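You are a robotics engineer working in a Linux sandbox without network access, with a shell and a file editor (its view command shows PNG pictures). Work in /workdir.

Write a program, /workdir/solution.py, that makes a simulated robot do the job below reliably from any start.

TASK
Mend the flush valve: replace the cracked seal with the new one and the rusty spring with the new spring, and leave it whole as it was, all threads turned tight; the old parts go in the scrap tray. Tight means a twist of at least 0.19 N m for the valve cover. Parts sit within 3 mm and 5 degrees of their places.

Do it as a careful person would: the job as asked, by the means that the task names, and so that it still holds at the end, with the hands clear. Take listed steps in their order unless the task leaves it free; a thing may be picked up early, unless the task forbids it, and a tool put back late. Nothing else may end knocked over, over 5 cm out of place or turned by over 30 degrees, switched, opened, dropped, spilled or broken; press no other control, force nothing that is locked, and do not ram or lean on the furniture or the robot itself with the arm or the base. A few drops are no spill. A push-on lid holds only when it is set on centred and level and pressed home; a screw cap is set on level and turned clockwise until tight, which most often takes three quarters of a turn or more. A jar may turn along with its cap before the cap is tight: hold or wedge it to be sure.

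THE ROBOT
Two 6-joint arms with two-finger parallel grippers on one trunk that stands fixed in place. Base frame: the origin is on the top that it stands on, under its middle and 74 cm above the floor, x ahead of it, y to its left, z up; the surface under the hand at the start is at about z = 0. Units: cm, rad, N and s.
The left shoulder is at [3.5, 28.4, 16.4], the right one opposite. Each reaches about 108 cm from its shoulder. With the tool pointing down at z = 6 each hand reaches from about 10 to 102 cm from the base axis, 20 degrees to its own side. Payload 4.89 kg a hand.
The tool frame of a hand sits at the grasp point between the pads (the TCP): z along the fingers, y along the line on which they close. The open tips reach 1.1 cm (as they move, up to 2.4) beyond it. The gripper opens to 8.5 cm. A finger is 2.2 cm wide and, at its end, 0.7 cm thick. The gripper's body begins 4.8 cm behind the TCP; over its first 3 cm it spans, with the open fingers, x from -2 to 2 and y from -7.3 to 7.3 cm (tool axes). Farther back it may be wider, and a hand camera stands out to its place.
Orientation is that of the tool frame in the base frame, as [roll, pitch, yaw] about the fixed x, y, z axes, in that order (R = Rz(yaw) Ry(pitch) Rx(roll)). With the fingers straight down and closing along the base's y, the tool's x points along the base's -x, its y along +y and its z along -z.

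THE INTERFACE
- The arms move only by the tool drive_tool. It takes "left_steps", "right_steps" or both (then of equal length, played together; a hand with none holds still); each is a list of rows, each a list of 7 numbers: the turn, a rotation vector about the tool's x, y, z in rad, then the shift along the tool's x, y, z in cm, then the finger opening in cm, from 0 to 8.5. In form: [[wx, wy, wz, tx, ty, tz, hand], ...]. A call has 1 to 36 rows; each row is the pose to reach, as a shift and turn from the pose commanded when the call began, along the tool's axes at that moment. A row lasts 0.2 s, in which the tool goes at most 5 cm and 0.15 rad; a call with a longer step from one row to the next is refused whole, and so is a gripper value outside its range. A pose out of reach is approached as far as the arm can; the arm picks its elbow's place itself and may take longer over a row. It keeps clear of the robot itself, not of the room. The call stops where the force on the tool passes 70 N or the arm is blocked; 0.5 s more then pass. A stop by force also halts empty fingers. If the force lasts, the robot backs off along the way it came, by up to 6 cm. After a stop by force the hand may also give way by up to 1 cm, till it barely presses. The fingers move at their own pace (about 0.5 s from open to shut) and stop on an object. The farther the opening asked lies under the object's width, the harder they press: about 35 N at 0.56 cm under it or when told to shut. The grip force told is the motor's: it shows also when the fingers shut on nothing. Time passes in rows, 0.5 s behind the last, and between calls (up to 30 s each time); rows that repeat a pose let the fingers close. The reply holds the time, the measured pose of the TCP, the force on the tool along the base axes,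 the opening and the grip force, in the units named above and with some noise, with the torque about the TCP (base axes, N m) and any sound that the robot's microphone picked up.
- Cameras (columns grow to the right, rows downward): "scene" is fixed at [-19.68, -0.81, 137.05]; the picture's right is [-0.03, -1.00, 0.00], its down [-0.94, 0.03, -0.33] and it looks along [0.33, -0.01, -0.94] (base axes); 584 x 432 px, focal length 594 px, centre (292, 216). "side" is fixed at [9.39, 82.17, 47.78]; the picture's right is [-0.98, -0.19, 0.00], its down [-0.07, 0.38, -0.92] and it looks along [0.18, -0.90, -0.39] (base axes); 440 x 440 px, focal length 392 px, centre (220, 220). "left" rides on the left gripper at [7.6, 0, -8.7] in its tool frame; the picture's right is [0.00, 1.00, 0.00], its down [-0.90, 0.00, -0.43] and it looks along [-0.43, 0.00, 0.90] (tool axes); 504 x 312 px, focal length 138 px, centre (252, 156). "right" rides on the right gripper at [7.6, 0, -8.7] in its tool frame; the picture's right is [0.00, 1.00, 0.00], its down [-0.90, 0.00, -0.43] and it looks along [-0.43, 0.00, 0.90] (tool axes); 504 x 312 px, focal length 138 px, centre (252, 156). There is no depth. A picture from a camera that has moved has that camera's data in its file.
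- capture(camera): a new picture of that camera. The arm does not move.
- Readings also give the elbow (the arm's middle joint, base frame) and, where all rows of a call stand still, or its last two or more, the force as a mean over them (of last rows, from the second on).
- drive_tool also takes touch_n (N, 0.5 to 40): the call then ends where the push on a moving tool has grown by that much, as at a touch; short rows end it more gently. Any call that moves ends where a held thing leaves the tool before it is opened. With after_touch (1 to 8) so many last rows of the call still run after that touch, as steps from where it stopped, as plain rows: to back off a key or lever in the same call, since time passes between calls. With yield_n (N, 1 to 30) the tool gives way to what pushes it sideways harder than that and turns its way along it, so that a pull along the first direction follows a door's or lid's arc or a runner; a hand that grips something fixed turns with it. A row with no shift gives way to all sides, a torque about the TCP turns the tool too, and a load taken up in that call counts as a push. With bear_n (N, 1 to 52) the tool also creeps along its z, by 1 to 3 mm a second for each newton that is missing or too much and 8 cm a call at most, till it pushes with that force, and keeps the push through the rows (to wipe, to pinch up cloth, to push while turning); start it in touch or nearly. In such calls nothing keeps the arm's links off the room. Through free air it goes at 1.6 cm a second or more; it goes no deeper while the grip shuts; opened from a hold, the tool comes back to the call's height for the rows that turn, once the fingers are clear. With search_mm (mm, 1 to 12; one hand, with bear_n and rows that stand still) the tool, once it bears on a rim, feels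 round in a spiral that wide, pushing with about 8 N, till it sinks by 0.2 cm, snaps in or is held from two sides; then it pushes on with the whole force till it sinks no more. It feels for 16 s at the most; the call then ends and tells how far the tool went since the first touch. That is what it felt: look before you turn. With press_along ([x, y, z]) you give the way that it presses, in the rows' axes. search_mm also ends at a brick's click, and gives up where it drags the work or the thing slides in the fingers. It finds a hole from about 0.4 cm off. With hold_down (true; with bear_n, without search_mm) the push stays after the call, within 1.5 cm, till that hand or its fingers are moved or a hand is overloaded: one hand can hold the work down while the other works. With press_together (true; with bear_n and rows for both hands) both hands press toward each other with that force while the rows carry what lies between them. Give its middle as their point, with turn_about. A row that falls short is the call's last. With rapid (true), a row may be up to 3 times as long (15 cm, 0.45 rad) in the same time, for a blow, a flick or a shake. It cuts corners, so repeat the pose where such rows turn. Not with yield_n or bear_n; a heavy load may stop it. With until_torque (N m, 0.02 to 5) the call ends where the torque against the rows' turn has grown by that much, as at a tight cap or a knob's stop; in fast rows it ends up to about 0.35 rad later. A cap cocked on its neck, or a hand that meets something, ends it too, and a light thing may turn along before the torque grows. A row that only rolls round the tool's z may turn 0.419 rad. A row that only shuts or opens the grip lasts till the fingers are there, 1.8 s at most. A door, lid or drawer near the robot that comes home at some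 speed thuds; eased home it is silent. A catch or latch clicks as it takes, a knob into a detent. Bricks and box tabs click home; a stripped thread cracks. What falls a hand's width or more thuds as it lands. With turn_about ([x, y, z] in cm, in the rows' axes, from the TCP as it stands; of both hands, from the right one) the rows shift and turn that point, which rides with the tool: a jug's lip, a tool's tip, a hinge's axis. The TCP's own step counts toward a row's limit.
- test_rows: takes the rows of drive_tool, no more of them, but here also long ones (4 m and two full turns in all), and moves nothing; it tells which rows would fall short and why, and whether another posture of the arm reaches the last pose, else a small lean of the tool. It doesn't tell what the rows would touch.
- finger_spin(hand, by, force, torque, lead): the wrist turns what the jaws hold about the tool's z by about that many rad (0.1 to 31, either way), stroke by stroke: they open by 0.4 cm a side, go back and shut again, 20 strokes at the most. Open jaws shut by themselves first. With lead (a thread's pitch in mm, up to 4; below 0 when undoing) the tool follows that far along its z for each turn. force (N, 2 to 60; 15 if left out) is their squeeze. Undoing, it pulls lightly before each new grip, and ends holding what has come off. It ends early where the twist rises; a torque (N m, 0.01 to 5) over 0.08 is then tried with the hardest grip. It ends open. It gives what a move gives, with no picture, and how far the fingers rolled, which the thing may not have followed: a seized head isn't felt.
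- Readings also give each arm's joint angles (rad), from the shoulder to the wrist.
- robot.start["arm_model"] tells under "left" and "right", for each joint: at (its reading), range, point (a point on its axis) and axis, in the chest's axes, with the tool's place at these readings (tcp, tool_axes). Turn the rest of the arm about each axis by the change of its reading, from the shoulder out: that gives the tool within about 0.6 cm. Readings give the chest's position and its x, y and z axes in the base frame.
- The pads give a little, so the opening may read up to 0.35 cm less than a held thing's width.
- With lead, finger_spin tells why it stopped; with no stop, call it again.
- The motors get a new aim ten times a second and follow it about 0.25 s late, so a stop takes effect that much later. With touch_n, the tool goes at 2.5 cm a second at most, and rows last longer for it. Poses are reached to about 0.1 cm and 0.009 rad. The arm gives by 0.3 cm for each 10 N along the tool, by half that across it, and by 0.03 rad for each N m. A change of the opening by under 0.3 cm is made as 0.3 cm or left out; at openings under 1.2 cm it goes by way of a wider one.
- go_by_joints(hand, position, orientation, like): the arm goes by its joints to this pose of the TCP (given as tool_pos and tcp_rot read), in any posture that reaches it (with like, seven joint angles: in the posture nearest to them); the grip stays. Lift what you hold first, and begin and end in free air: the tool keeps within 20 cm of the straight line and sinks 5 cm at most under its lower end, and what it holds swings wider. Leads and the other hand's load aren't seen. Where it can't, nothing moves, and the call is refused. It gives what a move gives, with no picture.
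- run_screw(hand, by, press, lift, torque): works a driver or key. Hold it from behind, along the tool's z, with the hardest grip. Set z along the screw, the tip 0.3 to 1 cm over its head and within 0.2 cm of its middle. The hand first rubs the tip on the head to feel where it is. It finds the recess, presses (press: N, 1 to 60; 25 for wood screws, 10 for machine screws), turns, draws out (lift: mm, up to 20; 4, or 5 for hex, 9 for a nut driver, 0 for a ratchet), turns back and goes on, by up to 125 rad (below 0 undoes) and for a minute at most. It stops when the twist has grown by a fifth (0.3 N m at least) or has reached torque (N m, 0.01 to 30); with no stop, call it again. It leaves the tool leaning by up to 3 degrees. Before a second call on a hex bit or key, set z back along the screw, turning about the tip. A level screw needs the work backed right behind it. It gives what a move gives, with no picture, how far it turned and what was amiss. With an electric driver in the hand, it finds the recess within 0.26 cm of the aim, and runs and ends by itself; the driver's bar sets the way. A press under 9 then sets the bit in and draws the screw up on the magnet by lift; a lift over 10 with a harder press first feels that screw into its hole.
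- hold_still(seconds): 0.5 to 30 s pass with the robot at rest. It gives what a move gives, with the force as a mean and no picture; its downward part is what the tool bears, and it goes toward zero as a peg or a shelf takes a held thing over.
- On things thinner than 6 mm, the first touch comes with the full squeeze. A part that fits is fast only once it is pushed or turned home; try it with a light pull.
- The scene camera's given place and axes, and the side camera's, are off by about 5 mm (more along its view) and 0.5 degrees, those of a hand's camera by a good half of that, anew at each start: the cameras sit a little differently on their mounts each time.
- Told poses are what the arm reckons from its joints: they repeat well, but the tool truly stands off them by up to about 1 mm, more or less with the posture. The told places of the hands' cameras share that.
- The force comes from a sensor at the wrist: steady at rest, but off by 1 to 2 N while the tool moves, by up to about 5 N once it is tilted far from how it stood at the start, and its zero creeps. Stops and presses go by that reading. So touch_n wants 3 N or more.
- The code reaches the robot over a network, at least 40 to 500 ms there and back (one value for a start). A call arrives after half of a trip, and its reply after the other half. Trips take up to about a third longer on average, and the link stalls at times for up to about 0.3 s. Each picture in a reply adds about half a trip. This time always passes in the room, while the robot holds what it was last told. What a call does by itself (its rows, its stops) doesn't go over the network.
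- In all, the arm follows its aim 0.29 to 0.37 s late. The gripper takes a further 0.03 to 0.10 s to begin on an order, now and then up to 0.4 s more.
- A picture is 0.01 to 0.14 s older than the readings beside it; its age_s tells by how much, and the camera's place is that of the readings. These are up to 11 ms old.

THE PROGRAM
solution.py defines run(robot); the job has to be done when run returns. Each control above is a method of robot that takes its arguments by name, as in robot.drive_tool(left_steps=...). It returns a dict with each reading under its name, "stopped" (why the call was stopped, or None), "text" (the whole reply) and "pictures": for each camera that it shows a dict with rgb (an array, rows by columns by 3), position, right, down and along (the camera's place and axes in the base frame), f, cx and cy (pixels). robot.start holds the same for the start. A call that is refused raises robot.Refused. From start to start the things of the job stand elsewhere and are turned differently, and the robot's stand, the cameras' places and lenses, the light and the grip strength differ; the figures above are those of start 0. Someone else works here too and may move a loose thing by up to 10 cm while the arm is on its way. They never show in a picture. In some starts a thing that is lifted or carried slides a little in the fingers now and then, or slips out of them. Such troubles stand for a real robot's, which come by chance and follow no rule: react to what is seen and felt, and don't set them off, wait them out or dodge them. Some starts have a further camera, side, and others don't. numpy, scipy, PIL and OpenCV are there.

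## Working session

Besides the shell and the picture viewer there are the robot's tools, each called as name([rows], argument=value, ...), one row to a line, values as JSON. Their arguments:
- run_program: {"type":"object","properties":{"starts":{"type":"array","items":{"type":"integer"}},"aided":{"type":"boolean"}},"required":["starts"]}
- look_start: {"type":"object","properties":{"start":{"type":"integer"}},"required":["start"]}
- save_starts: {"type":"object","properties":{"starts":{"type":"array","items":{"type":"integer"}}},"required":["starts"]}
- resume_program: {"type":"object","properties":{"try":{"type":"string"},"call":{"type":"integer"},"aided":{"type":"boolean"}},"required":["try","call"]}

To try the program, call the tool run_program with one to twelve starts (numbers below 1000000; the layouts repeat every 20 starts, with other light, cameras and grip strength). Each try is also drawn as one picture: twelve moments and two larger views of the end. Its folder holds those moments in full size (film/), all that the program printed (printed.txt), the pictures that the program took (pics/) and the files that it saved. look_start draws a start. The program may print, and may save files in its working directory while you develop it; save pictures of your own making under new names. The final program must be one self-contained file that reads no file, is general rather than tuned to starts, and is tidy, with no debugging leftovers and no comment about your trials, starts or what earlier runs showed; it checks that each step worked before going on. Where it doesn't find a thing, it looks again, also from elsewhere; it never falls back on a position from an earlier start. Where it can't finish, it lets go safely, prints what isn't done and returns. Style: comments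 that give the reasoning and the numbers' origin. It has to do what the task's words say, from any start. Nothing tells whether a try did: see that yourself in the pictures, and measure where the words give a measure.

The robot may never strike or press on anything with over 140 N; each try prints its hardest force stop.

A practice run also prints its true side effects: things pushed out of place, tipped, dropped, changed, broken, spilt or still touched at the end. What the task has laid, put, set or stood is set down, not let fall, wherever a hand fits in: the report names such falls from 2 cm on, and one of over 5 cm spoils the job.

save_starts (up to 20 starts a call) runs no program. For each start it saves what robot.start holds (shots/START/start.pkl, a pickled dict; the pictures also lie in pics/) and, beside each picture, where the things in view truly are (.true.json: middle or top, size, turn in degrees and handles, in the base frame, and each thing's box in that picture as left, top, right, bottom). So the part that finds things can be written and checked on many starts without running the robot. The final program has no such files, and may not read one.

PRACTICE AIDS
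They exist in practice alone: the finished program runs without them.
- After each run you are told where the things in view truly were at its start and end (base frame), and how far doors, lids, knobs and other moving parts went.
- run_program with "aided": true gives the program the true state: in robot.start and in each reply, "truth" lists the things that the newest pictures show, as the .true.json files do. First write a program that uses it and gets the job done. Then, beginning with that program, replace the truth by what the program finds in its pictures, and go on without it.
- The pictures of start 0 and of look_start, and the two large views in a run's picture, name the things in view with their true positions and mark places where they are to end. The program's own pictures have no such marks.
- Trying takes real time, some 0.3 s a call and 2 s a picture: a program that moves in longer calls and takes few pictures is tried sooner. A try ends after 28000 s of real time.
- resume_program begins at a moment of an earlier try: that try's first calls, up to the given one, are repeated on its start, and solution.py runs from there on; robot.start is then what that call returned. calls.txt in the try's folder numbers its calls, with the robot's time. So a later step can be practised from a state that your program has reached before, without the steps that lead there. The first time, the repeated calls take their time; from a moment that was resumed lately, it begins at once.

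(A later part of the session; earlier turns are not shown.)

View /workdir/runs/037_start3013/film.png

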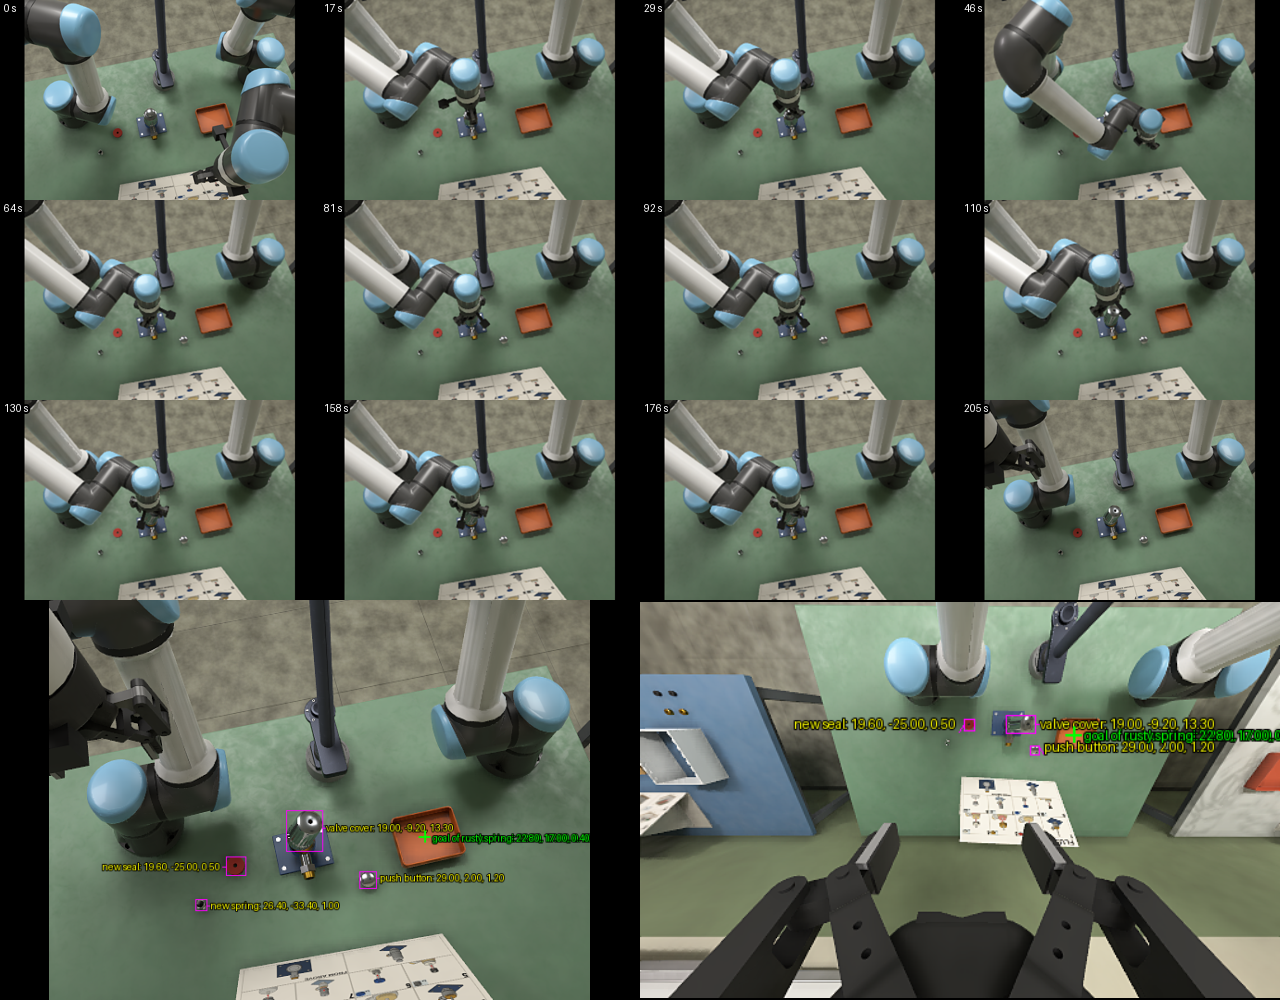

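```bash
cd /workdir && cat src/c_arm.py
```

```text
# ------------------------------------------------------------------------------ parts and arms

class Part:
    """A round part of the valve. Its place is the middle of whatever side it rests on."""

    def __init__(self, name, width, height, seat, colour, where="stem", bore=0.9, lean=LEAN):
        self.name, self.width, self.height, self.bore = name, width, height, bore
        self.seat = seat            # the height of its underside in the whole valve
        self.colour = colour
        self.lean = lean            # of the hand that takes it off the stem or puts it on
        self.where = where          # "stem", "bench", "hand" or "tray"
        self.place = None
        self.sure = False           # whether it is known to be at that place still
        self.upset = False          # whether it has had a mishap, so that it may be any way up
        self.turns = 0              # quarter turns from upright
        self.lying = None           # the heading of its axis while it is on its side

    @property
    def opening(self):
        """Of the fingers that go round it: more for a part on its side, whose place is less exact."""
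        return self.width + SLACK * (1 if self.lying is None else 1.7)

    @property
    def profile(self):
        """Its length and height as it rests."""
        return (self.width, self.height) if self.lying is None else (self.height, self.width)

    @property
    def radii(self):
        """Of the edges that it shows from above: its bore and its rim, which may be rounded."""
        return np.r_[self.bore / 2 + np.array([-0.08, 0]), self.width / 2 + np.linspace(-0.24, 0.08, 5)]

    def grips(self):
        """The ways to take it from the bench, surest first: (bearings, opening, span between the pads, rise).

        A rise gets the fingertips over the plate's bolts or its edge, but they have to keep 0.5 cm of an
        upright face, or pass the middle of a round side by that. A part on its side can also be taken by
        its ends, and one step of bearing askew, since the pads turn it straight.
        """
        slack, upright = self.opening - self.width, self.lying is None
        sides = [(0, self.width, self.height if upright else self.width / 2)]
        if not upright and self.height + slack < WIDE:
            sides.append((90, self.height, self.width))
        for skew, rise, share in product([0] if upright else (0, -15, 15), (0.0, 0.3, 1.1), (1, 0.5)):
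            for angle, span, top in sides:
                if 0.2 + rise + 0.5 <= top:
                    bearings = BEARINGS if upright else self.lying + np.radians(angle + skew) + np.array([0, np.pi])
                    yield bearings, span + share * slack, span, rise

    def hold(self, lean, span=None, rise=0.0):
        """Where its place is to be in the tool's frame.

        The pads' lowest corner stays 0.2 cm (twice the arm's error) over what is below, and at most
        a pad's length under its top. Its axis halves the pads 0.6 cm up, at a ring's middle.
        """
        ahead = (min(0.6 / max(np.tan(lean), 0.1), 2 * PAD * np.cos(lean)) - 0.6 * np.tan(lean)) / 2
        corner = np.array([-PAD, 0, tip_reach(span or self.width)])
        below = max(0.2 + rise, self.profile[1] - PAD_LENGTH)
        return corner + np.array([ahead, 0, -below]) @ tool_axes([0, 0, 0, 0, lean])

    def solid(self):
        across = self.width if self.lying is None else np.hypot(self.width, self.height)
        return Solid(self.place, self.place[2] + self.profile[1], across / 2 + 0.1)


class Arm:
    """One arm: its moves, the room that it takes up, and its camera."""

    def __init__(self, robot, side):
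        self.robot, self.side = robot, side
        self.mirror = np.array([1, 1 if side == "right" else -1, 1])
        self.base = np.add(robot.start["chest position"], robot.start["arm_model"][side]["point"][0])
        # It rests folded up over its shoulder, and gets there by way of a pose like the one it starts in.
        self.resting = [np.r_[self.base + self.mirror * place, np.pi, 0] for place in ([44, 13.4, 28], [18, 13.4, 50])]
        # The other arm as it rests, 84 cm to the side: its shoulder, its upper arm, and all the rest.
        pieces = (0, 77, (0, 14), 9, 24), (-3, 70, (0, 0), 9, 64), (6, 77, (28, 14), 64, 99)
        self.other = [Solid(self.base + self.mirror * [x, y, 0], top, 7.0, size, bottom=bottom)
                      for x, y, size, bottom, top in pieces]
        self.load = self.hold = self.span = None    # the held part, its place in the tool's frame, its span
        self.early = 0.0    # how far over the floor the held part last touched down
        self.opening = WIDE
        self.wall_behind = True
        self.trail = []     # the ways that it has come, each a list of poses
        self.mount, self.bolts, self.stems = np.zeros(6), [], None
        self.tips = {}      # where the stem's tip was seen to be, by the leaning hand's bearing
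        self.reply = robot.start
        self.axes = self.read_axes()

    def read(self, name):
        return np.array(self.reply[f"{self.side}_{name}"], float)

    def read_axes(self):
        return Rotation.from_euler("xyz", self.read("tcp_rot")).as_matrix()

    @property
    def pose(self):
        x, y, z = self.axes.T
        return np.array([*self.read("tool_pos"), np.arctan2(y[0], -y[1]), np.arctan2(x[2], -z[2])])

    def load_place(self):
        return self.read("tool_pos") + self.read_axes() @ self.hold

    def in_tool(self, point):
        return (point - self.read("tool_pos")) @ self.read_axes()

    # Moving

    def rows_for(self, poses, openings):
        poses = np.array(poses)
        turns = Rotation.from_matrix(self.axes.T @ tool_axes(poses)).as_rotvec()
        for before, turn in zip(turns, turns[1:]):
            if np.linalg.norm(turn - before) > np.pi:       # past half a turn the vector must not flip
                turn *= 1 - 2 * np.pi / np.linalg.norm(turn)
        return np.c_[turns, (poses[:, :3] - self.read("tool_pos")) @ self.axes, openings]

    def send(self, rows, **options):
        """Play the rows, and tell whether the touch or twist that was asked for ended them."""
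        try:
            self.reply = self.robot.drive_tool(**{f"{self.side}_steps": np.array(rows, float).tolist()}, **options)
        except self.robot.Refused as refusal:
            raise NoWay(f"a move was refused: {refusal}") from None
        # Rows count from the commanded axes, which no reading tells. So they are reckoned along, and
        # drawn toward the readings, which scatter round them by 0.009 rad; a stop sets them anew.
        reckoned = self.axes @ Rotation.from_rotvec(rows[-1][:3]).as_matrix()
        off = Rotation.from_matrix(reckoned.T @ self.read_axes()).as_rotvec()
        self.axes = reckoned @ Rotation.from_rotvec(off * (1 if np.linalg.norm(off) > 0.03 else 0.1)).as_matrix()
        if self.load and self.read("finger_gap") < self.span - 0.8:
            raise Slipped(f"the {self.load.name} has slipped out of the fingers")
        if any("out of reach" in key for key in self.reply):
            raise NoWay(f"the {self.side} arm fell short of a pose")
        if "blocked" in (self.reply["stopped"] or ""):
            raise NoWay(self.reply["stopped"])
        if self.reply["stopped"] and not options:
            raise Setback(self.reply["stopped"])
        return bool(self.reply["stopped"])

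    def follow(self, path, openings=None, **options):
        """Play any number of poses, a row each."""
        openings = openings or [self.opening] * len(path)
        return any(self.send(self.rows_for(path[k:k + MAX_ROWS], openings[k:k + MAX_ROWS]), **options)
                   for k in range(0, len(path), MAX_ROWS))

    def move(self, *poses, step=FAST, opening=None, **options):
        """Go straight from pose to pose. Corners are given twice, since the arm lags and would cut them.

        A new opening is taken after the first pose, where the fingers are clear of what they let go.
        """
        path, openings = [self.pose], [self.opening]
        path[0][3] = poses[0][3] - wrap(poses[0][3] - path[0][3])
        for pose in poses:
            path += path[1:][-1:] + between(path[-1], pose, step, TURN_STEP)
            openings += [self.opening] * (len(path) - len(openings))
            self.opening = self.opening if opening is None else opening
        try:
            return self.follow(path[1:], openings[1:], **options)
        except NoWay:
            # The arm may now be wedged against itself, with no way out but the way in.
            off = self.pose - path
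            off[:, 3] = wrap(off[:, 3])
            row = max(np.linalg.norm(off / ([step] * 3 + [TURN_STEP] * 2), axis=1).argmin() - 1, 0)
            self.opening = openings[0]
            self.follow(between(path[row] + off[row], path[row], step, TURN_STEP) + path[row::-1])
            raise

    def plumb(self, *legs, **options):
        """Go straight up or down, by legs of (rise, step)."""
        path = [self.pose]
        for rise, step in legs:
            path += between(path[-1], path[-1] + rise * RISE, step, TURN_STEP)
        return self.follow(path[1:], **options)

    def roll(self, angle, rise=0.0, step=ROLL_STEP, **options):
        """Turn the upright hand about its axis, anticlockwise from above for angles over 0."""
        count = max(int(np.ceil(abs(angle) / step)), 1)
        shares = np.arange(1, min(count, MAX_ROWS) + 1) / count
        return self.send([[0, 0, -angle * s, 0, 0, -rise * s, self.opening] for s in shares], **options)

    def set_fingers(self, opening):
        self.opening = opening
        self.send([[0, 0, 0, 0, 0, 0, opening]])

    def settle(self):
        """Wait a row, since the arm is still up to 0.1 cm short of its pose when a long move ends."""
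        self.set_fingers(self.opening)

    def grip(self, part, place, span=None):
        """Take hold of the part at that place, and check by the opening that it is there."""
        hold = self.in_tool(place) * [1, 0, 1]      # the fingers draw it to their middle
        opening, self.span = self.opening, span or part.width
        self.set_fingers(0.0)
        width = float(self.read("finger_gap"))
        # A lying spring may be caught across its corners.
        if not -0.5 < width - self.span < (0.35 if part.lying is None else 1.0):
            self.set_fingers(opening)
            raise Missed(f"the fingers shut to {width:.1f} cm, so they haven't got the {part.name}")
        self.load, self.hold, self.early = part, hold, 0.0
        part.where = "hand"

    def release(self, where, opening=None):
        part, place = self.load, self.load_place()
        part.where, part.place, part.sure, self.load = where, place, True, None
        self.set_fingers(opening or part.opening)

    def reaches(self, poses):
        """Whether the robot finds the way in reach and clear of itself."""
        start, path = self.pose, []
        for pose in poses:
            path += between(start, pose, 30, 0.6)
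            start = pose
        rows = self.rows_for(path, [self.opening] * len(path))
        try:
            reply = self.robot.test_rows(**{f"{self.side}_steps": rows.tolist()})
        except self.robot.Refused:
            return False
        return "fall short" not in reply["text"]

    # The room that it takes up

    def links(self, poses):
        """Balls round wrist and forearm, their radii, the last joint's angle, and the reach to spare.

        By the arm model: the wrist's middle lies 24.2 cm behind the TCP and 13.4 cm beside the
        arm's plane, the joint before it 10 cm further back; upper arm 42.5 cm, forearm 39.2 cm.
        The left arm is reckoned as the mirror image of the right.
        """
        axes = tool_axes(poses)
        x, z = axes[..., 0] * self.mirror, axes[..., 2] * self.mirror
        wrist = (poses[:, :3] - self.base) * self.mirror - 24.2 * z
        span = np.hypot(wrist[:, 0], wrist[:, 1])
        ahead = heading(np.arctan2(wrist[:, 1], wrist[:, 0]) - np.arcsin(13.4 / np.maximum(span, 13.4)))
        aside = np.cross(UP, ahead)
        pivot = np.cross(z, aside)
        pivot /= np.linalg.norm(pivot, axis=1, keepdims=True)
        end = wrist - 10 * pivot - 13.4 * aside
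        length = np.linalg.norm(end, axis=1)
        slope = np.arctan2(end[:, 2], (end * ahead).sum(1))
        slope += np.arccos(np.clip((42.5 ** 2 + length ** 2 - 39.2 ** 2) / (2 * 42.5 * length), -1, 1))
        elbow = 42.5 * (np.cos(slope)[:, None] * ahead + np.sin(slope)[:, None] * UP)
        balls = [wrist, wrist - 3 * z, wrist - 5 * pivot, wrist - 11 * pivot, end + 7 * aside, end - 2 * aside]
        balls += [end + share * (elbow - end) for share in np.linspace(0.1, 1, 7)]
        twist = np.arctan2((np.cross(x, pivot) * z).sum(1), -(pivot * x).sum(1))
        # To the folded or stretched arm, to the last joint's stop at 3.05 rad (0.1 rad counts as 1 cm), and to
        # where a wall may be: ahead of where the hands start, or behind the arm as it rests.
        rear = elbow[:, 0] + np.minimum(13.8 * aside[:, 0], 0)
        spare = np.min([span - 15.5, length - 13, 81 - length, 10 * (3.05 - np.abs(twist)),
                        55 - wrist[:, 0], rear + (23.5 if self.wall_behind else 99)], axis=0)
        return np.stack(balls, 1) * self.mirror + self.base, np.full(len(balls), 5.5), twist, spare

    def raised(self, pose, height):
        """The pose brought to that height, or as far toward it as is in easy reach and clear of the other arm."""
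        poses = np.linspace(pose, pose + (height - pose[2]) * RISE, 16)
        spare, gap = self.links(poses)[3], self.clearance(poses, self.opening, [])
        free = np.logical_and.accumulate(spare >= min(spare[0], 0)) & (spare > 1)
        return poses[max(np.flatnonzero(free & (gap > np.clip(gap[0] - 0.3, 0.2, 2.5))), default=0)]

    def hand_balls(self, opening):
        """Balls (x, y, z, radius) that fill fingers, gripper and camera, in the tool's frame."""
        tip, half = tip_reach(opening), opening / 2
        finger = [(x, half + 0.4, tip - back, 0.5) for x in (-0.7, 0.7) for back in (0.45, 1.4)]
        finger += [(0, half + 0.9, tip - 2.8, 1.3), (0, half + 1.3, tip - 4.6, 1.7), (0, half + 1.2, tip - 6.4, 2.0),
                   (0, half / 2 + 2.6, -8.0, 2.3)]
        body = [(0, 0, -6.8, 2.0), (0, 0, -11, 4.2), (-3.6, 0, -9.5, 2.4), (0, 0, -15, 4.6), (0, 0, -19.5, 4.8),
                (8.2, 0, -10, 2.2), (5.5, 0, -11.5, 1.5)]
        return np.array(finger + [(x, -y, z, r) for x, y, z, r in finger] + body)

    def clearance(self, poses, opening, solids):
        """For each pose, the gap between arm or load and the nearest solid; -99 where the pose can't be had."""
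        poses, hand = np.array(poses), self.hand_balls(opening)
        if self.load:
            hand = np.vstack([hand, [*self.hold, self.load.width / 2]])
        links, radii, _, spare = self.links(poses)
        balls = np.concatenate([poses[:, None, :3] + hand[:, :3] @ tool_axes(poses).transpose(0, 2, 1), links], 1)
        radii = np.r_[hand[:, 3], radii]
        gaps = np.min([solid.distance(balls) for solid in solids + self.other], axis=0) - radii
        # Only the fingers may come close to the bench itself.
        aloft = (balls[..., 2] - radii > 0.5) | (np.r_[hand[:, 2], np.full(links.shape[1], -99)] > -6)
        return np.where((spare > 0) & aloft.all(1), gaps.min(1), -99)

    # Its camera

    def view(self, picture):
        """The picture as a View, with the hand's own outline marked as covered."""
        view = View(picture, self.mount)
        opening = float(self.read("finger_gap"))
        tip, half = tip_reach(opening), opening / 2
        # Cuts through a finger from its tip back: half its width, its inner and outer side, and the cut's z.
        slices = [(PAD, half, half + 0.8, tip), (1.4, half, half + 2.6, tip - 3.6),
                  (2.0, half - 1, half + 3.4, tip - 6), (2.0, 0, 6.5, -8.5)]
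        pieces = [[(x, sign * y, z) for wide, *ys, z in pair for x in (-wide, wide) for y in ys]
                  for pair in zip(slices, slices[1:]) for sign in (-1, 1)]
        pieces.append([(x, y, z) for wide, z in ((2.0, -4.8), (4.0, -8.5)) for x in (-wide, wide) for y in (-4, 4)])
        for piece in pieces:
            view.shade(view.covered, self.read("tool_pos") + np.array(piece) @ self.read_axes().T)
        return view

    def look(self):
        self.settle()
        return self.view(self.robot.capture(camera=self.side)["pictures"][self.side])

    def learn(self, view, middle, yaw):
        """Add the bolts that the view shows, and fit the camera's mount and the valve's axis to all so far.

        The axis is fitted once for the upright hand and once for the leaning one, because the arm
        truly stands off its readings by up to 0.1 cm, according to its posture. Returns the plate's yaw.
        """
        leaning = int(self.pose[4] > LEAN / 2)
        for index, guess in enumerate(middle + turned(BOLTS, yaw)):
            pixel = find_bolt(view, guess)
            if pixel is not None:
                self.bolts.append((view.told, leaning, index, (pixel - view.centre) / view.focal))

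        def misfit(x):
            # All in units of their spread: mount 0.005 rad and 0.3 cm, postures 0.05 cm, bolts 0.15 px.
            errors = [x[:3] / 0.005, x[3:6] / 0.3, (x[6:8] - x[8:10]) / 0.05, x[6:8] - middle[:2], x[10:] - yaw]
            corners = turned(BOLTS, x[10])
            for told, posture, k, ray in self.bolts:
                axes, eye = corrected(*told, x)
                local = axes @ (at_height(x[6 + 2 * posture:], 0) + corners[k] - eye)
                errors.append((local[:2] / local[2] - ray) * view.focal / 0.15)
            return np.concatenate(errors)

        fit = least_squares(misfit, np.r_[self.mount, middle[:2], middle[:2], yaw], loss="soft_l1", f_scale=1.5).x
        self.mount, self.stems = fit[:6], (at_height(fit[6:], 0), at_height(fit[8:], 0))
        return fit[10]

    def tips_at(self, bearing):
        return self.tips.setdefault(int(np.argmin(np.abs(wrap(BEARINGS - bearing)))), [])

    def stem(self, part, z, bearing=None):
        """The point of the valve's axis at that height, for the posture in which the part is held.

        Best is the tip itself, seen from the very pose in which a ring is later seen in the hand:
        then the errors of arm and camera are the same in both, and cancel.
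        """
        tips = self.tips_at(self.pose[3] if bearing is None else bearing)
        return at_height(np.median(tips, axis=0) if tips and part.lean else self.stems[int(part.lean > 0)], z)
```

```bash
cd /workdir && head -c 29000 src/d_job.py
```

```text
# ------------------------------------------------------------------------------------ the job

class Bench:
    """What stands where, and how an arm gets about without touching it."""

    def __init__(self, robot, parts):
        self.robot, self.parts = robot, parts
        self.valve = self.tray = self.leaflet = None    # each (middle, yaw)
        self.pipe_sides = (-1, 1)
        self.ground = plane(BENCH, 60, 1.0)
        self.bare = np.zeros(self.ground.shape[:2], bool)

    def fixed_views(self):
        """New pictures from the cameras that don't ride on a hand."""
        views = []
        for name in ("scene", "side"):
            if name in self.robot.start["pictures"]:
                with suppress(Setback):
                    views.append(View(self.robot.capture(camera=name)["pictures"][name]))
        return views

    def valve_solids(self):
        middle, yaw = self.valve
        solids = [Solid(middle, PLATE[2] + 0.25, size=PLATE, yaw=yaw), Solid(middle, 8.5, 2.9)]
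        # The inlet pipe, 2.9 cm thick at its nut, lies across the plate and ends 7.4 cm from the stem.
        solids += [Solid(middle + side * 3.7 * heading(yaw + np.pi / 2), 6.7, 1.2, (0.5, 5), yaw, bottom=3.7, bevel=1.2)
                   for side in self.pipe_sides]
        return solids + [Solid(middle, 15.7, 2.9), Solid(middle, 18.9, 1.7)]

    def tray_solids(self):
        """The tray's four walls."""
        middle, yaw = self.tray
        return [Solid(middle + (TRAY[k % 2] / 2 - 0.2) * heading(yaw + k * np.pi / 2), TRAY[2],
                      size=(0.4, TRAY[1 - k % 2]), yaw=yaw + k * np.pi / 2) for k in range(4)]

    def card(self, part):
        """The leaflet. Its place is known to 1 cm, but it can't be where the part is seen to lie."""
        card, margin = Card(*self.leaflet, 0), 1.0
        if part and part.where == "bench" and part.sure and (part.place - card.foot) @ card.facing > 0:
            # On its side, a part overhangs the slope: its middle comes within tan(30 degrees) radii of the foot.
            nearest = part.width / 2 if part.lying is None else min(0.58 * part.width, part.height) / 2
            margin = np.clip(card.level_distance(part.place) - nearest, -margin, margin)
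        return Card(*self.leaflet, margin)

    def solids(self, but=None, valve=True):
        """Everything on the bench, leaving out one part or the valve where the hand is meant to meet it."""
        # The foot, bracket and pole of the robot's head, and the feet of its arms.
        solids = [Solid([0, 0], 8, 4.7), Solid([-0.5, 0], 11.5, size=(15, 5), bottom=8), Solid([0, 0], 30, 1.5)]
        solids += [Solid(model["point"][0], 22, 7.0) for model in self.robot.start["arm_model"].values()]
        if self.valve and valve:
            solids += self.valve_solids()
        if self.tray:
            solids += self.tray_solids()
        if self.leaflet:
            solids.append(self.card(but))
        return solids + [part.solid() for part in self.parts
                         if part is not but and part.where in ("bench", "tray") and part.sure]

    def floor(self, place):
        """The height of what a part rests on at that place."""
        for (middle, yaw), size, height in ((self.valve, PLATE, PLATE[2]), (self.tray, TRAY, TRAY_FLOOR)):
            if Solid(middle, 0, size=size, yaw=yaw).level_distance(place) < 0:
                return height
        return 0.0

    def screens(self, but):
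        """The solids that can hide a part or be taken for it. It may lie on the plate, so of that only the bolts."""
        screens = [solid for solid in self.solids(but) if solid.top > PLATE[2] + 0.3 or solid.radius > 0]
        screens += [Solid(head, head[2], 0.4, bottom=PLATE[2]) for head in self.valve[0] + turned(BOLTS, self.valve[1])]
        if but.colour is rust:      # shadows in the tray have that very tone
            screens.append(Solid(self.tray[0], TRAY[2], size=TRAY, yaw=self.tray[1]))
        return screens

    def sightings(self, views, part, near, reach):
        """Places where the part seems to be, likeliest first. The views speak for or against each other's."""
        screens, found = self.screens(part), []
        blobs = [blob for view in views for blob in find_blobs(view, part, near, reach, screens)]
        for doubt, place, _ in blobs:
            patch = plane(at_height(place, part.height / 2), 2.5, 0.25)     # the cameras differ by up to 2 cm
            doubt += sum(view.shows(patch, screens).all() and mat(view.tones(patch)).mean() > 0.98 for view in views)
            if doubt < 2 and apart(place, near) < reach:
                found.append((doubt - 0.4 * sum(apart(place, blob[1]) < 2 for blob in blobs), place))
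        return [place for _, place in sorted(found, key=lambda item: item[0])]

    def review(self, view):
        """Note the bare ground that the view shows, and follow up parts that someone has moved."""
        self.bare |= mat(view.tones(self.ground)) & view.shows(self.ground)
        for part in self.parts:
            if part.where != "bench" or part.place is None:
                continue
            top = plane(part.place + part.profile[1] * UP, part.width / 2 + 0.5, 0.2)
            if (apart(part.place, view.eye) < 1.2 * (view.eye[2] - part.height)
                    and view.shows(top, self.screens(part)).all() and mat(view.tones(top)).mean() > 0.95):
                part.sure = False
            if not part.sure:
                for place in self.sightings([view], part, part.place, 13)[:1]:
                    part.place, part.sure = place, True

    def parking_places(self, arm, part):
        """Bare spots for the part, best first: near the valve, with room for the hand all round."""
        room = cv2.distanceTransform(cv2.medianBlur(np.uint8(self.bare), 3), cv2.DIST_L2, 5)
        cost = apart(self.ground, self.valve[0]) + 2 * np.maximum(28 - apart(self.ground, arm.base), 0)
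        cost += 4 * np.maximum(16 - self.ground[..., 0], 0) + 2 * np.maximum(apart(self.ground, arm.base) - 65, 0)
        for solid in self.solids(part):
            gap = solid.level_distance(self.ground)
            room = np.minimum(room, gap)
            cost += 3 * np.maximum(part.width / 2 + (9 if max(solid.top, part.height) > 5 else 6) - gap, 0)
        cost[room < part.width / 2 + 3.5] = np.inf
        places = []
        while len(places) < 6 and np.isfinite(cost.min()):
            places.append(self.ground.reshape(-1, 3)[cost.argmin()])
            cost[apart(self.ground, places[-1]) < 6] = np.inf
        return places

    def route(self, arm, goal):
        """Poses that lead up, across and down to the goal, if possible 2 cm clear of all things; or None."""
        start, solids = arm.pose, self.solids()
        turn = wrap(goal[3] - start[3])
        # Nothing loose is taller than the cover, so going over that height misses what was moved unseen.
        lowest = (10 + (np.linalg.norm(arm.hold) if arm.load else 2.5)) * (apart(start, goal) > 9)
        level = max(start[2], goal[2], lowest)
        heights = np.r_[np.arange(level, max(level, 44) + 1, 4), np.arange(level - 4, max(lowest, start[2]), -4)]
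        widest, best = 0.1, None
        for swing in (0, 14):       # a way that bends outward keeps off the robot's own feet
            for angle in (turn, turn - np.copysign(2 * np.pi, turn)):
                end = np.r_[goal[:3], start[3] + angle, goal[4]]
                for height in heights:
                    first, last = arm.raised(start, height), arm.raised(end, height)
                    bend = arm.raised((first + last) / 2 + [swing, 0, 0, 0, 0], height)
                    poses = np.array([first] + between(first, bend, 2, 0.15) + between(bend, last, 2, 0.15))
                    if np.abs(np.diff(arm.links(poses)[2])).max() > 1:      # across the last joint's stop
                        continue
                    way = [first] + [bend] * (not np.allclose(bend, (first + last) / 2)) + [last, end]
                    gaps = arm.clearance(poses, arm.opening, solids)
                    # It may begin or end closer to something, but not come closer on the way.
                    ends = [gap for gap, pose in ((gaps[0], start), (gaps[-1], end)) if abs(height - pose[2]) < 1]
                    if gaps.min() >= max(min([2.0] + ends), -1) - 0.05:
                        return way
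                    if gaps.min() > widest:
                        widest, best = gaps.min(), way
        return best

    def approach(self, arm, choices, opening, solids):
        """Go to the first pose of the best choice (a list of poses for the work there); return it, or None.

        Best is the one with most room, up to 2.5 cm, and then the one with least turning of the wrist.
        """
        twist_now = arm.links(arm.pose[None])[2][0]
        ranked = []
        for poses in choices:
            dense = np.array(poses[:1] + [p for a, b in zip(poses, poses[1:]) for p in between(a, b, 2.5, 0.3)])
            over = np.array([poses[0] + rise * RISE for rise in np.arange(0, max(22 - poses[0][2], 1), 4)])
            gap = arm.clearance(np.vstack([dense, over]), opening, solids).min()
            twist, spare = arm.links(dense)[2:]
            if gap > 0.15 and spare.min() > 1.5:
                ranked.append((min(gap, 2.5) - 0.3 * abs(twist[0] - twist_now)
                               - max(np.abs(twist).max() - 2.0, 0), poses))
        for _, poses in sorted(ranked, key=lambda item: -item[0])[:24]:
            way = self.route(arm, poses[0])
            if way:
                poses = [pose + (way[-1][3] - poses[0][3]) * ROLL for pose in poses]
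                # The work is tried 0.5 cm to each side as well, since the last look may shift it.
                if all(arm.reaches(way + [pose + sway * side for pose in poses for sway in (-0.5, 0.5)])
                       for side in np.eye(5)[:2]):
                    start = np.r_[arm.pose[:3], way[0][3:]]
                    arm.move(*way, opening=None if arm.load else opening)
                    arm.trail.append([start] + way)
                    return poses
        return None

    def go(self, arm, choices, opening, solids):
        """The same where there is nothing else to try."""
        poses = self.approach(arm, choices, opening, solids)
        if poses is None:
            raise NoWay(f"the {arm.side} arm finds no clear way")
        return poses


class Job:
    def __init__(self, robot):
        self.robot = robot
        self.button = Part("push button", 3.4, 2.3, 16.5, grey, lean=0.0)
        self.cover = Part("valve cover", 5.5, 8.3, 7.3, grey, lean=0.0)
        self.retainer = Part("spring retainer", 2.55, 1.0, 14.0, blue)
        self.old_spring = Part("rusty spring", 1.85, 2.0, 12.0, rust, bore=1.3)
        self.strainer = Part("strainer", 3.05, 1.1, 10.9, white)
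        self.piston = Part("piston", 3.55, 1.4, 9.5, brass)
        self.old_seal = Part("cracked seal", 3.8, 1.0, 8.5, grey)
        self.new_seal = Part("new seal", 3.8, 1.0, 8.5, red, where="bench")
        self.new_spring = Part("new spring", 1.85, 2.0, 12.0, grey, where="bench", bore=1.3)
        self.steps = [(self.button, "bench"), (self.cover, "bench"), (self.retainer, "bench"),
                      (self.old_spring, "tray"), (self.strainer, "bench"), (self.piston, "bench"),
                      (self.old_seal, "tray")]
        self.steps += [(part, "stem") for part in (self.new_seal, self.piston, self.strainer, self.new_spring,
                                                   self.retainer, self.cover, self.button)]
        self.undone = 0.0       # how far the cover has risen on its thread
        self.bench = Bench(robot, list(dict.fromkeys(part for part, _ in self.steps)))
        self.arm, self.idle = Arm(robot, "right"), Arm(robot, "left")

    # Finding things

    def rest(self, arm):
        """Fold the arm up, out of the other's way. From a dead end it first goes back as it came."""
        while not (poses := self.bench.approach(arm, [arm.resting], WIDE, self.bench.solids())):
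            if not arm.trail or apart(arm.trail[-1][-1], arm.pose) > 1:
                raise NoWay(f"the {arm.side} arm finds no way to its rest")
            arm.move(*arm.trail.pop()[-2::-1])
        arm.move(poses[1])

    def change_arms(self):
        self.rest(self.arm)
        self.arm, self.idle = self.idle, self.arm
        self.arm.move(self.arm.resting[0])

    def look_down(self, point, height, lean=0.0):
        """A picture from plumb over the point at that height or, where there is no room, from higher or aside."""
        for rise, aside, lean in ((0, 0, lean), (8, 0, LEAN), (0, 7, LEAN), (12, 0, 0.0)):
            choices = [[pose_for(at_height(point, height + rise) - aside * heading(bearing), EYE, bearing, lean)]
                       for bearing in BEARINGS]
            if self.bench.approach(self.arm, choices, WIDE, self.bench.solids()):
                return self.arm.look()
        raise NoWay(f"the {self.arm.side} arm can't look where it should")

    def sweep(self):
        """Pictures from high over one part of the bench after another."""
        for point in ((25, 0), (28, -20), (28, 20), (45, 0), (40, -38), (40, 38), (12, -14), (12, 14)):
            with suppress(NoWay):
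                yield self.look_down(point, 42)

    def find_fixtures(self, views):
        """Look for valve and tray as far as they aren't known, and tell whether both are now."""
        bench = self.bench
        bench.valve = bench.valve or find_rectangle(views, navy, PLATE, at_height(BENCH, PLATE[2]), 55)
        bench.tray = bench.tray or find_rectangle(views, orange, TRAY, at_height(BENCH, TRAY[2] / 2), 55)
        return bench.valve and bench.tray

    def find_valve(self, views):
        """Close pictures of the valve. Where one arm doesn't get them, the other searches anew.

        The search takes all its views together: then the blue caps of the arms, which stand high, fall apart.
        """
        for _ in range(3):
            try:
                if self.find_fixtures([]) or self.find_fixtures(views + list(self.sweep())):
                    return self.gauge()
            except Setback as setback:
                print(f"Setback: {setback}.")
            self.change_arms()
            self.bench.valve = None
        raise GiveUp("the valve or the scrap tray is nowhere to be seen")

    def survey(self):
        """Find valve, tray, leaflet and new parts, and choose the arm."""
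        bench, views = self.bench, []
        for name, read in (("scene", View), (self.arm.side, self.arm.view), (self.idle.side, self.idle.view)):
            with suppress(Setback):
                views.append(read(self.robot.start["pictures"][name]))
        bench.leaflet = find_leaflet(views)
        # No camera sees what the elbows would meet, but the leaflet is propped up on the bench's wall side.
        self.arm.wall_behind = self.idle.wall_behind = not bench.leaflet or bench.leaflet[0][0] < self.arm.base[0]
        # The free ground is on the side away from the tray, so the arm of that side does the work.
        if self.find_fixtures(views) and bench.tray[0][1] < bench.valve[0][1]:
            self.arm, self.idle = self.idle, self.arm
        self.rest(self.idle)
        close = self.find_valve(views)
        bench.leaflet = find_leaflet(views + close)
        middle, yaw = bench.valve
        # The pipe is on the side where less of the mat shows at the place of its nut.
        ends = {side: plane(at_height(middle + side * 6.0 * heading(yaw + np.pi / 2), 5.2), 0.6, 0.3)
                for side in (-1, 1)}
        bench.pipe_sides = [min(ends, key=lambda side: sum(
            (mat(view.tones(ends[side])) & view.shows(ends[side])).mean() for view in views[:1] + close))]
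        for view in views + close:
            bench.bare |= mat(view.tones(bench.ground)) & view.shows(bench.ground)
        # The new parts are found now, so that nothing is set down in their way.
        for part in (self.new_seal, self.new_spring):
            places = bench.sightings(views[:1] + close, part, middle, 42)
            if len(places) > 1 and apart(places[0], places[1]) < 2:
                part.place, part.sure = places[0], True
            else:
                with suppress(Setback):
                    self.locate(part)

    def roll_room(self):
        """How far the upright hand can roll from here, clockwise (below 0) and anticlockwise."""
        arm, solids = self.arm, self.bench.solids(valve=False)
        limits = []
        for sense in (-1, 1):
            angles = sense * np.arange(0, 6, 0.1)
            poses = arm.pose + angles[:, None] * ROLL
            clear = (arm.clearance(poses, WIDE, solids) > 1) & (arm.links(poses)[3] > 1)
            angles = angles[np.logical_and.accumulate(clear)]
            limits.append(next((a for a in angles[::-4] if arm.reaches([arm.pose + a * ROLL])), 0.0))
        return limits

    def gauge(self):
        """Measure the valve's axis for this arm. Seen from all round it, the camera's own error cancels."""
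        arm, bench = self.arm, self.bench
        over = at_height(bench.valve[0], 23.5)      # the open tips pass 3.5 cm over the button
        bench.go(arm, [[np.r_[over, bearing, 0]] for bearing in BEARINGS], WIDE, bench.solids())
        low, high = self.roll_room()
        span = min(high - low, 1.5 * np.pi)
        views = []
        for angle in [(low + high + span) / 2] + [-span / 3] * 3:
            arm.roll(angle)
            views.append(arm.look())
        plate = find_rectangle(views, navy, PLATE, at_height(over, PLATE[2]), 14)
        if plate is None:
            raise Setback("the valve isn't where it seemed to be")
        arm.bolts = []
        for view in views:
            yaw = arm.learn(view, *plate)
        if len(arm.bolts) < 6:
            arm.stems = None
            raise Setback("too few of the valve's bolts can be seen")
        bench.valve = arm.stems[0], yaw
        for view in views:
            view.axes, view.eye = corrected(*view.told, arm.mount)
        return views

    def leads(self, part):
        """Places to look for the part: where it was, then what ever wider looks suggest."""
        bench = self.bench
        if part.sure:
            yield part.place
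        part.sure = False
        if part.place is not None:
            last = part.place
            with suppress(NoWay):
                yield from bench.sightings([self.look_down(last, 34)], part, last, 24)[:2]
        yield from bench.sightings(bench.fixed_views(), part, bench.valve[0], 55)[:3]
        for view in self.sweep():
            yield from bench.sightings([view] + bench.fixed_views()[:1], part, view.eye, 40)[:2]

    def locate(self, part):
        """Find the part, looking from so high that the hand is clear of it however it lies."""
        tried, beyond_reach = [], None
        for place in self.leads(part):
            if any(apart(place, other) < 2 for other in tried):
                continue
            tried.append(place)
            for _ in range(3):
                try:
                    view = self.look_down(place, 25, part.lean)
                except NoWay as no_way:
                    if part.sure and not part.upset:    # the other arm is tried before any search
                        raise
                    beyond_reach = no_way
                    break
                self.bench.review(view)
                blobs = find_blobs(view, part, place, 14, self.bench.screens(part))
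                if not blobs:
                    break
                # One that is where it was expected goes before a slightly better one elsewhere.
                _, seen, outline = min(blobs, key=lambda blob: blob[0] + 0.5 * (apart(blob[1], place) > 1.5))
                offset, place = apart(seen, place), seen
                if offset < 1.5:
                    part.place, part.sure = at_height(place, self.bench.floor(place)), True
                    if part.upset:
                        top, _ = find_circle(view, part.place + part.height * UP, part.radii, 0.7)
                        part.turns, part.lying = find_posture(view, part, top, outline)
                    return self.examine(part, view)
            part.sure = False
        raise beyond_reach or Lost(f"the {part.name} is nowhere to be seen")

    def examine(self, part, view):
        """Measure the part in a picture from plumb above, where an upright one shows true circles."""
        blobs = [blob for blob in find_blobs(view, part, part.place, 8, self.bench.screens(part))
                 if apart(blob[1], part.place) < 1.5]
        if not blobs:
            raise Setback(f"the {part.name} isn't where it was")
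        place = at_height(blobs[0][1], part.place[2])
        top, _ = find_circle(view, place + part.height * UP, part.radii, 0.7)
        part.place = top - part.height * UP if part.lying is None else place

    # Taking parts

    def go_over_stem(self, part):
        """Bring the hand over the stem, turned so that it can go down to the part's seat."""
        arm, solids = self.arm, self.bench.solids(valve=False)
        hold, high = (arm.hold, OVER_STEM) if arm.load else (part.hold(part.lean), OVER_STEM + 1.2 * (not part.lean))
        choices = [[pose_for(arm.stem(part, z, bearing), hold, bearing, part.lean) for z in (high, min(part.seat, 8.5))]
                   for bearing in BEARINGS]
        known = [poses for poses in choices if part.lean and arm.tips_at(poses[0][3])]
        if not self.bench.approach(arm, known, part.opening, solids):
            self.bench.go(arm, choices, part.opening, solids)

    def grip_on_stem(self, part):
        """Take hold of the topmost part on its seat."""
        arm = self.arm
        self.go_over_stem(part)
        view = arm.look()
        arm.learn(view, *self.bench.valve)
        self.bench.review(view)
        if part in (self.retainer, self.strainer, self.piston):     # on these the dark tip stands out
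            tip, clear = find_circle(view, at_height(arm.stems[1], STEM_TOP), [0.3, 0.35, 0.4], 0.35)
            if clear > 0.4:
                arm.tips_at(arm.pose[3]).append(tip)
        seat = arm.stem(part, part.seat + min(self.undone, THREAD) * (part is self.cover))
        if arm.move(pose_for(seat, part.hold(part.lean), arm.pose[3], part.lean), step=BRISK, touch_n=6):
            raise Setback(f"the hand met something on its way down to the {part.name}")
        arm.grip(part, seat)

    def take_off(self, part):
        """Lift the topmost part off the stem."""
        arm = self.arm
        self.grip_on_stem(part)
        if part is self.cover:
            self.unscrew()
        if part is self.button:
            arm.plumb((1.2, 0.3))       # a push fit: the arm's give makes this up to 40 N
        if arm.plumb((OVER_STEM - arm.load_place()[2], BRISK), touch_n=15):
            raise Setback(f"the {part.name} sticks on the stem")

    def regrip_cover(self, angle):
        """Let go of the cover, roll the hand by that angle, and grip it again at the proper height."""
        arm, cover = self.arm, self.cover
        place = arm.stem(cover, cover.seat + np.clip(self.undone, 0, THREAD))
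        arm.release("stem")
        arm.roll(angle, place[2] + cover.hold(0.0)[2] - arm.pose[2])
        arm.grip(cover, place)

    def unscrew(self):
        """Undo the cover stroke by stroke, rising with its thread, till a light pull lifts it."""
        arm = self.arm
        back, ahead = self.roll_room()
        stroke = ahead - back
        for _ in range(12):
            if self.undone > THREAD:
                level = arm.pose[2]
                if not arm.plumb((0.8, 0.2), touch_n=8):        # its weight is 2.4 N
                    return
                arm.plumb((level - arm.pose[2], BRISK))
            self.regrip_cover(back)
            arm.roll(stroke, np.clip(THREAD - self.undone, 0, PITCH * stroke / (2 * np.pi)))
            self.undone += PITCH * stroke / (2 * np.pi)
            back = -stroke
        raise Setback("the valve cover doesn't come off")

    @staticmethod
    def gripping(part, bearing, lean, span, rise):
        """Poses for a last look at the part, for the fingertips 1.5 cm over its top, and for the grip.

        The hand comes in along its fingers, the way that takes least room.
        """
        low = pose_for(part.place, part.hold(lean, span, rise), bearing, lean)
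        entry = low.copy()
        entry[:3] -= tool_axes(low)[:, 2] * (min(part.profile[1] - rise, PAD_LENGTH) + 1.5) / np.cos(lean)
        return [entry if lean else pose_for(part.place + (part.profile[1] + 15) * UP, EYE, bearing, 0.0), entry, low]

    def pick_up(self, part, first_guess=True):
        """Take the part from where it was found. Returns lean, span and rise of the grip that had room."""
        arm, bench = self.arm, self.bench
        leans = dict.fromkeys([0.0 if part.turns else part.lean, 0.0, LEAN / 2, LEAN, TIP_FROM])
        for (bearings, opening, span, rise), lean in product(part.grips(), leans):
            choices = [self.gripping(part, bearing, lean, span, rise) for bearing in bearings]
            if bench.approach(arm, choices, opening, bench.solids(part)):
                break
        else:
            raise Crowded(f"the {arm.side} hand has no room to grip the {part.name}")
        self.examine(part, arm.look())
        _, entry, low = self.gripping(part, arm.pose[3], lean, span, rise)
        arm.move(entry, entry, step=2.5)
        if arm.move(low, step=0.4, touch_n=4):
            raise Setback(f"the hand met something on its way down to the {part.name}")
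        try:
            arm.grip(part, part.place, span)
        except Missed:
            if part.lying is None or not first_guess:
                raise
            # A lying part's outline doesn't always tell its ends from its sides.
            arm.move(entry, step=1.5)
            part.lying += np.pi / 2
            return self.pick_up(part, False)
        arm.move(entry, step=1.5)
        return lean, span, rise

    def fetch(self, part):
        """End with the part upright in the hand, held as the stem needs it. Out of a corner it is moved first."""
        for _ in range(5):
            self.locate(part)
            if self.pick_up(part) == (part.lean, part.width, 0) and not part.turns and part.place[2] < PLATE[2]:
                return
            self.park(part.turns if self.arm.span == part.width else 0)
        raise Setback(f"the {part.name} can't be stood upright")

    # Putting parts down

    def lower_onto(self, floor):
        """Lower the held part till it rests, and check that it does so at about the floor's height."""
        arm, part = self.arm, self.arm.load
        # It may sit higher in the fingers than reckoned, so the way ends only where they would touch down.
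        beyond = max(part.profile[1] - PAD_LENGTH, 0) + 0.6
        if not arm.plumb((floor + 0.8 - arm.load_place()[2], BRISK), (-0.8 - beyond, GENTLE), touch_n=3.5):
            raise Setback(f"the {part.name} found nothing to rest on")
        # It may have slid down in the fingers. By most of what they held, that takes a second try to believe.
        early, before = arm.load_place()[2] - floor, arm.early
        arm.early = early
        if early > 0.8 * min(part.profile[1], PAD_LENGTH) and abs(early - before) > 0.3:
            self.bench.bare[apart(self.bench.ground, arm.pose) < part.width] = False
            raise Setback(f"something is in the way under the {part.name}")

    def park(self, turns=0):
        """Set the held part on a bare spot of the bench, and give it that many quarter turns there."""
        arm, part = self.arm, self.arm.load
        for place in self.bench.parking_places(arm, part):
            choices = [[pose_for(place + z * UP, arm.hold, bearing, arm.pose[4]) for z in (4, 0)]
                       for bearing in BEARINGS]
            if turns:
                choices = [poses + self.tipping(part, place, poses[0][3]) for poses in choices]
            if self.bench.approach(arm, choices, part.opening, self.bench.solids()):
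                self.lower_onto(0)
                arm.release("bench")
                part.place[2], part.lying = 0, None if part.lying is None else arm.pose[3]
                for _ in range(turns):
                    self.tip_over(part)
                return
        raise NoWay(f"there is no room for the {part.name}")

    @staticmethod
    def tipping(part, place, bearing):
        """Poses that give the part a quarter turn: over it, gripping it, lifted, turned, and set down.

        It is held as deep as lets the pads' one corner clear the bench before, and the other after.
        """
        (length, height), tip = part.profile, tip_reach(part.width)
        down, ahead = (-tool_axes([0, 0, 0, 0, lean])[2] for lean in (TIP_FROM, TIP_TO))
        middle = (down * (down @ [-PAD, 0, tip] - mi
```

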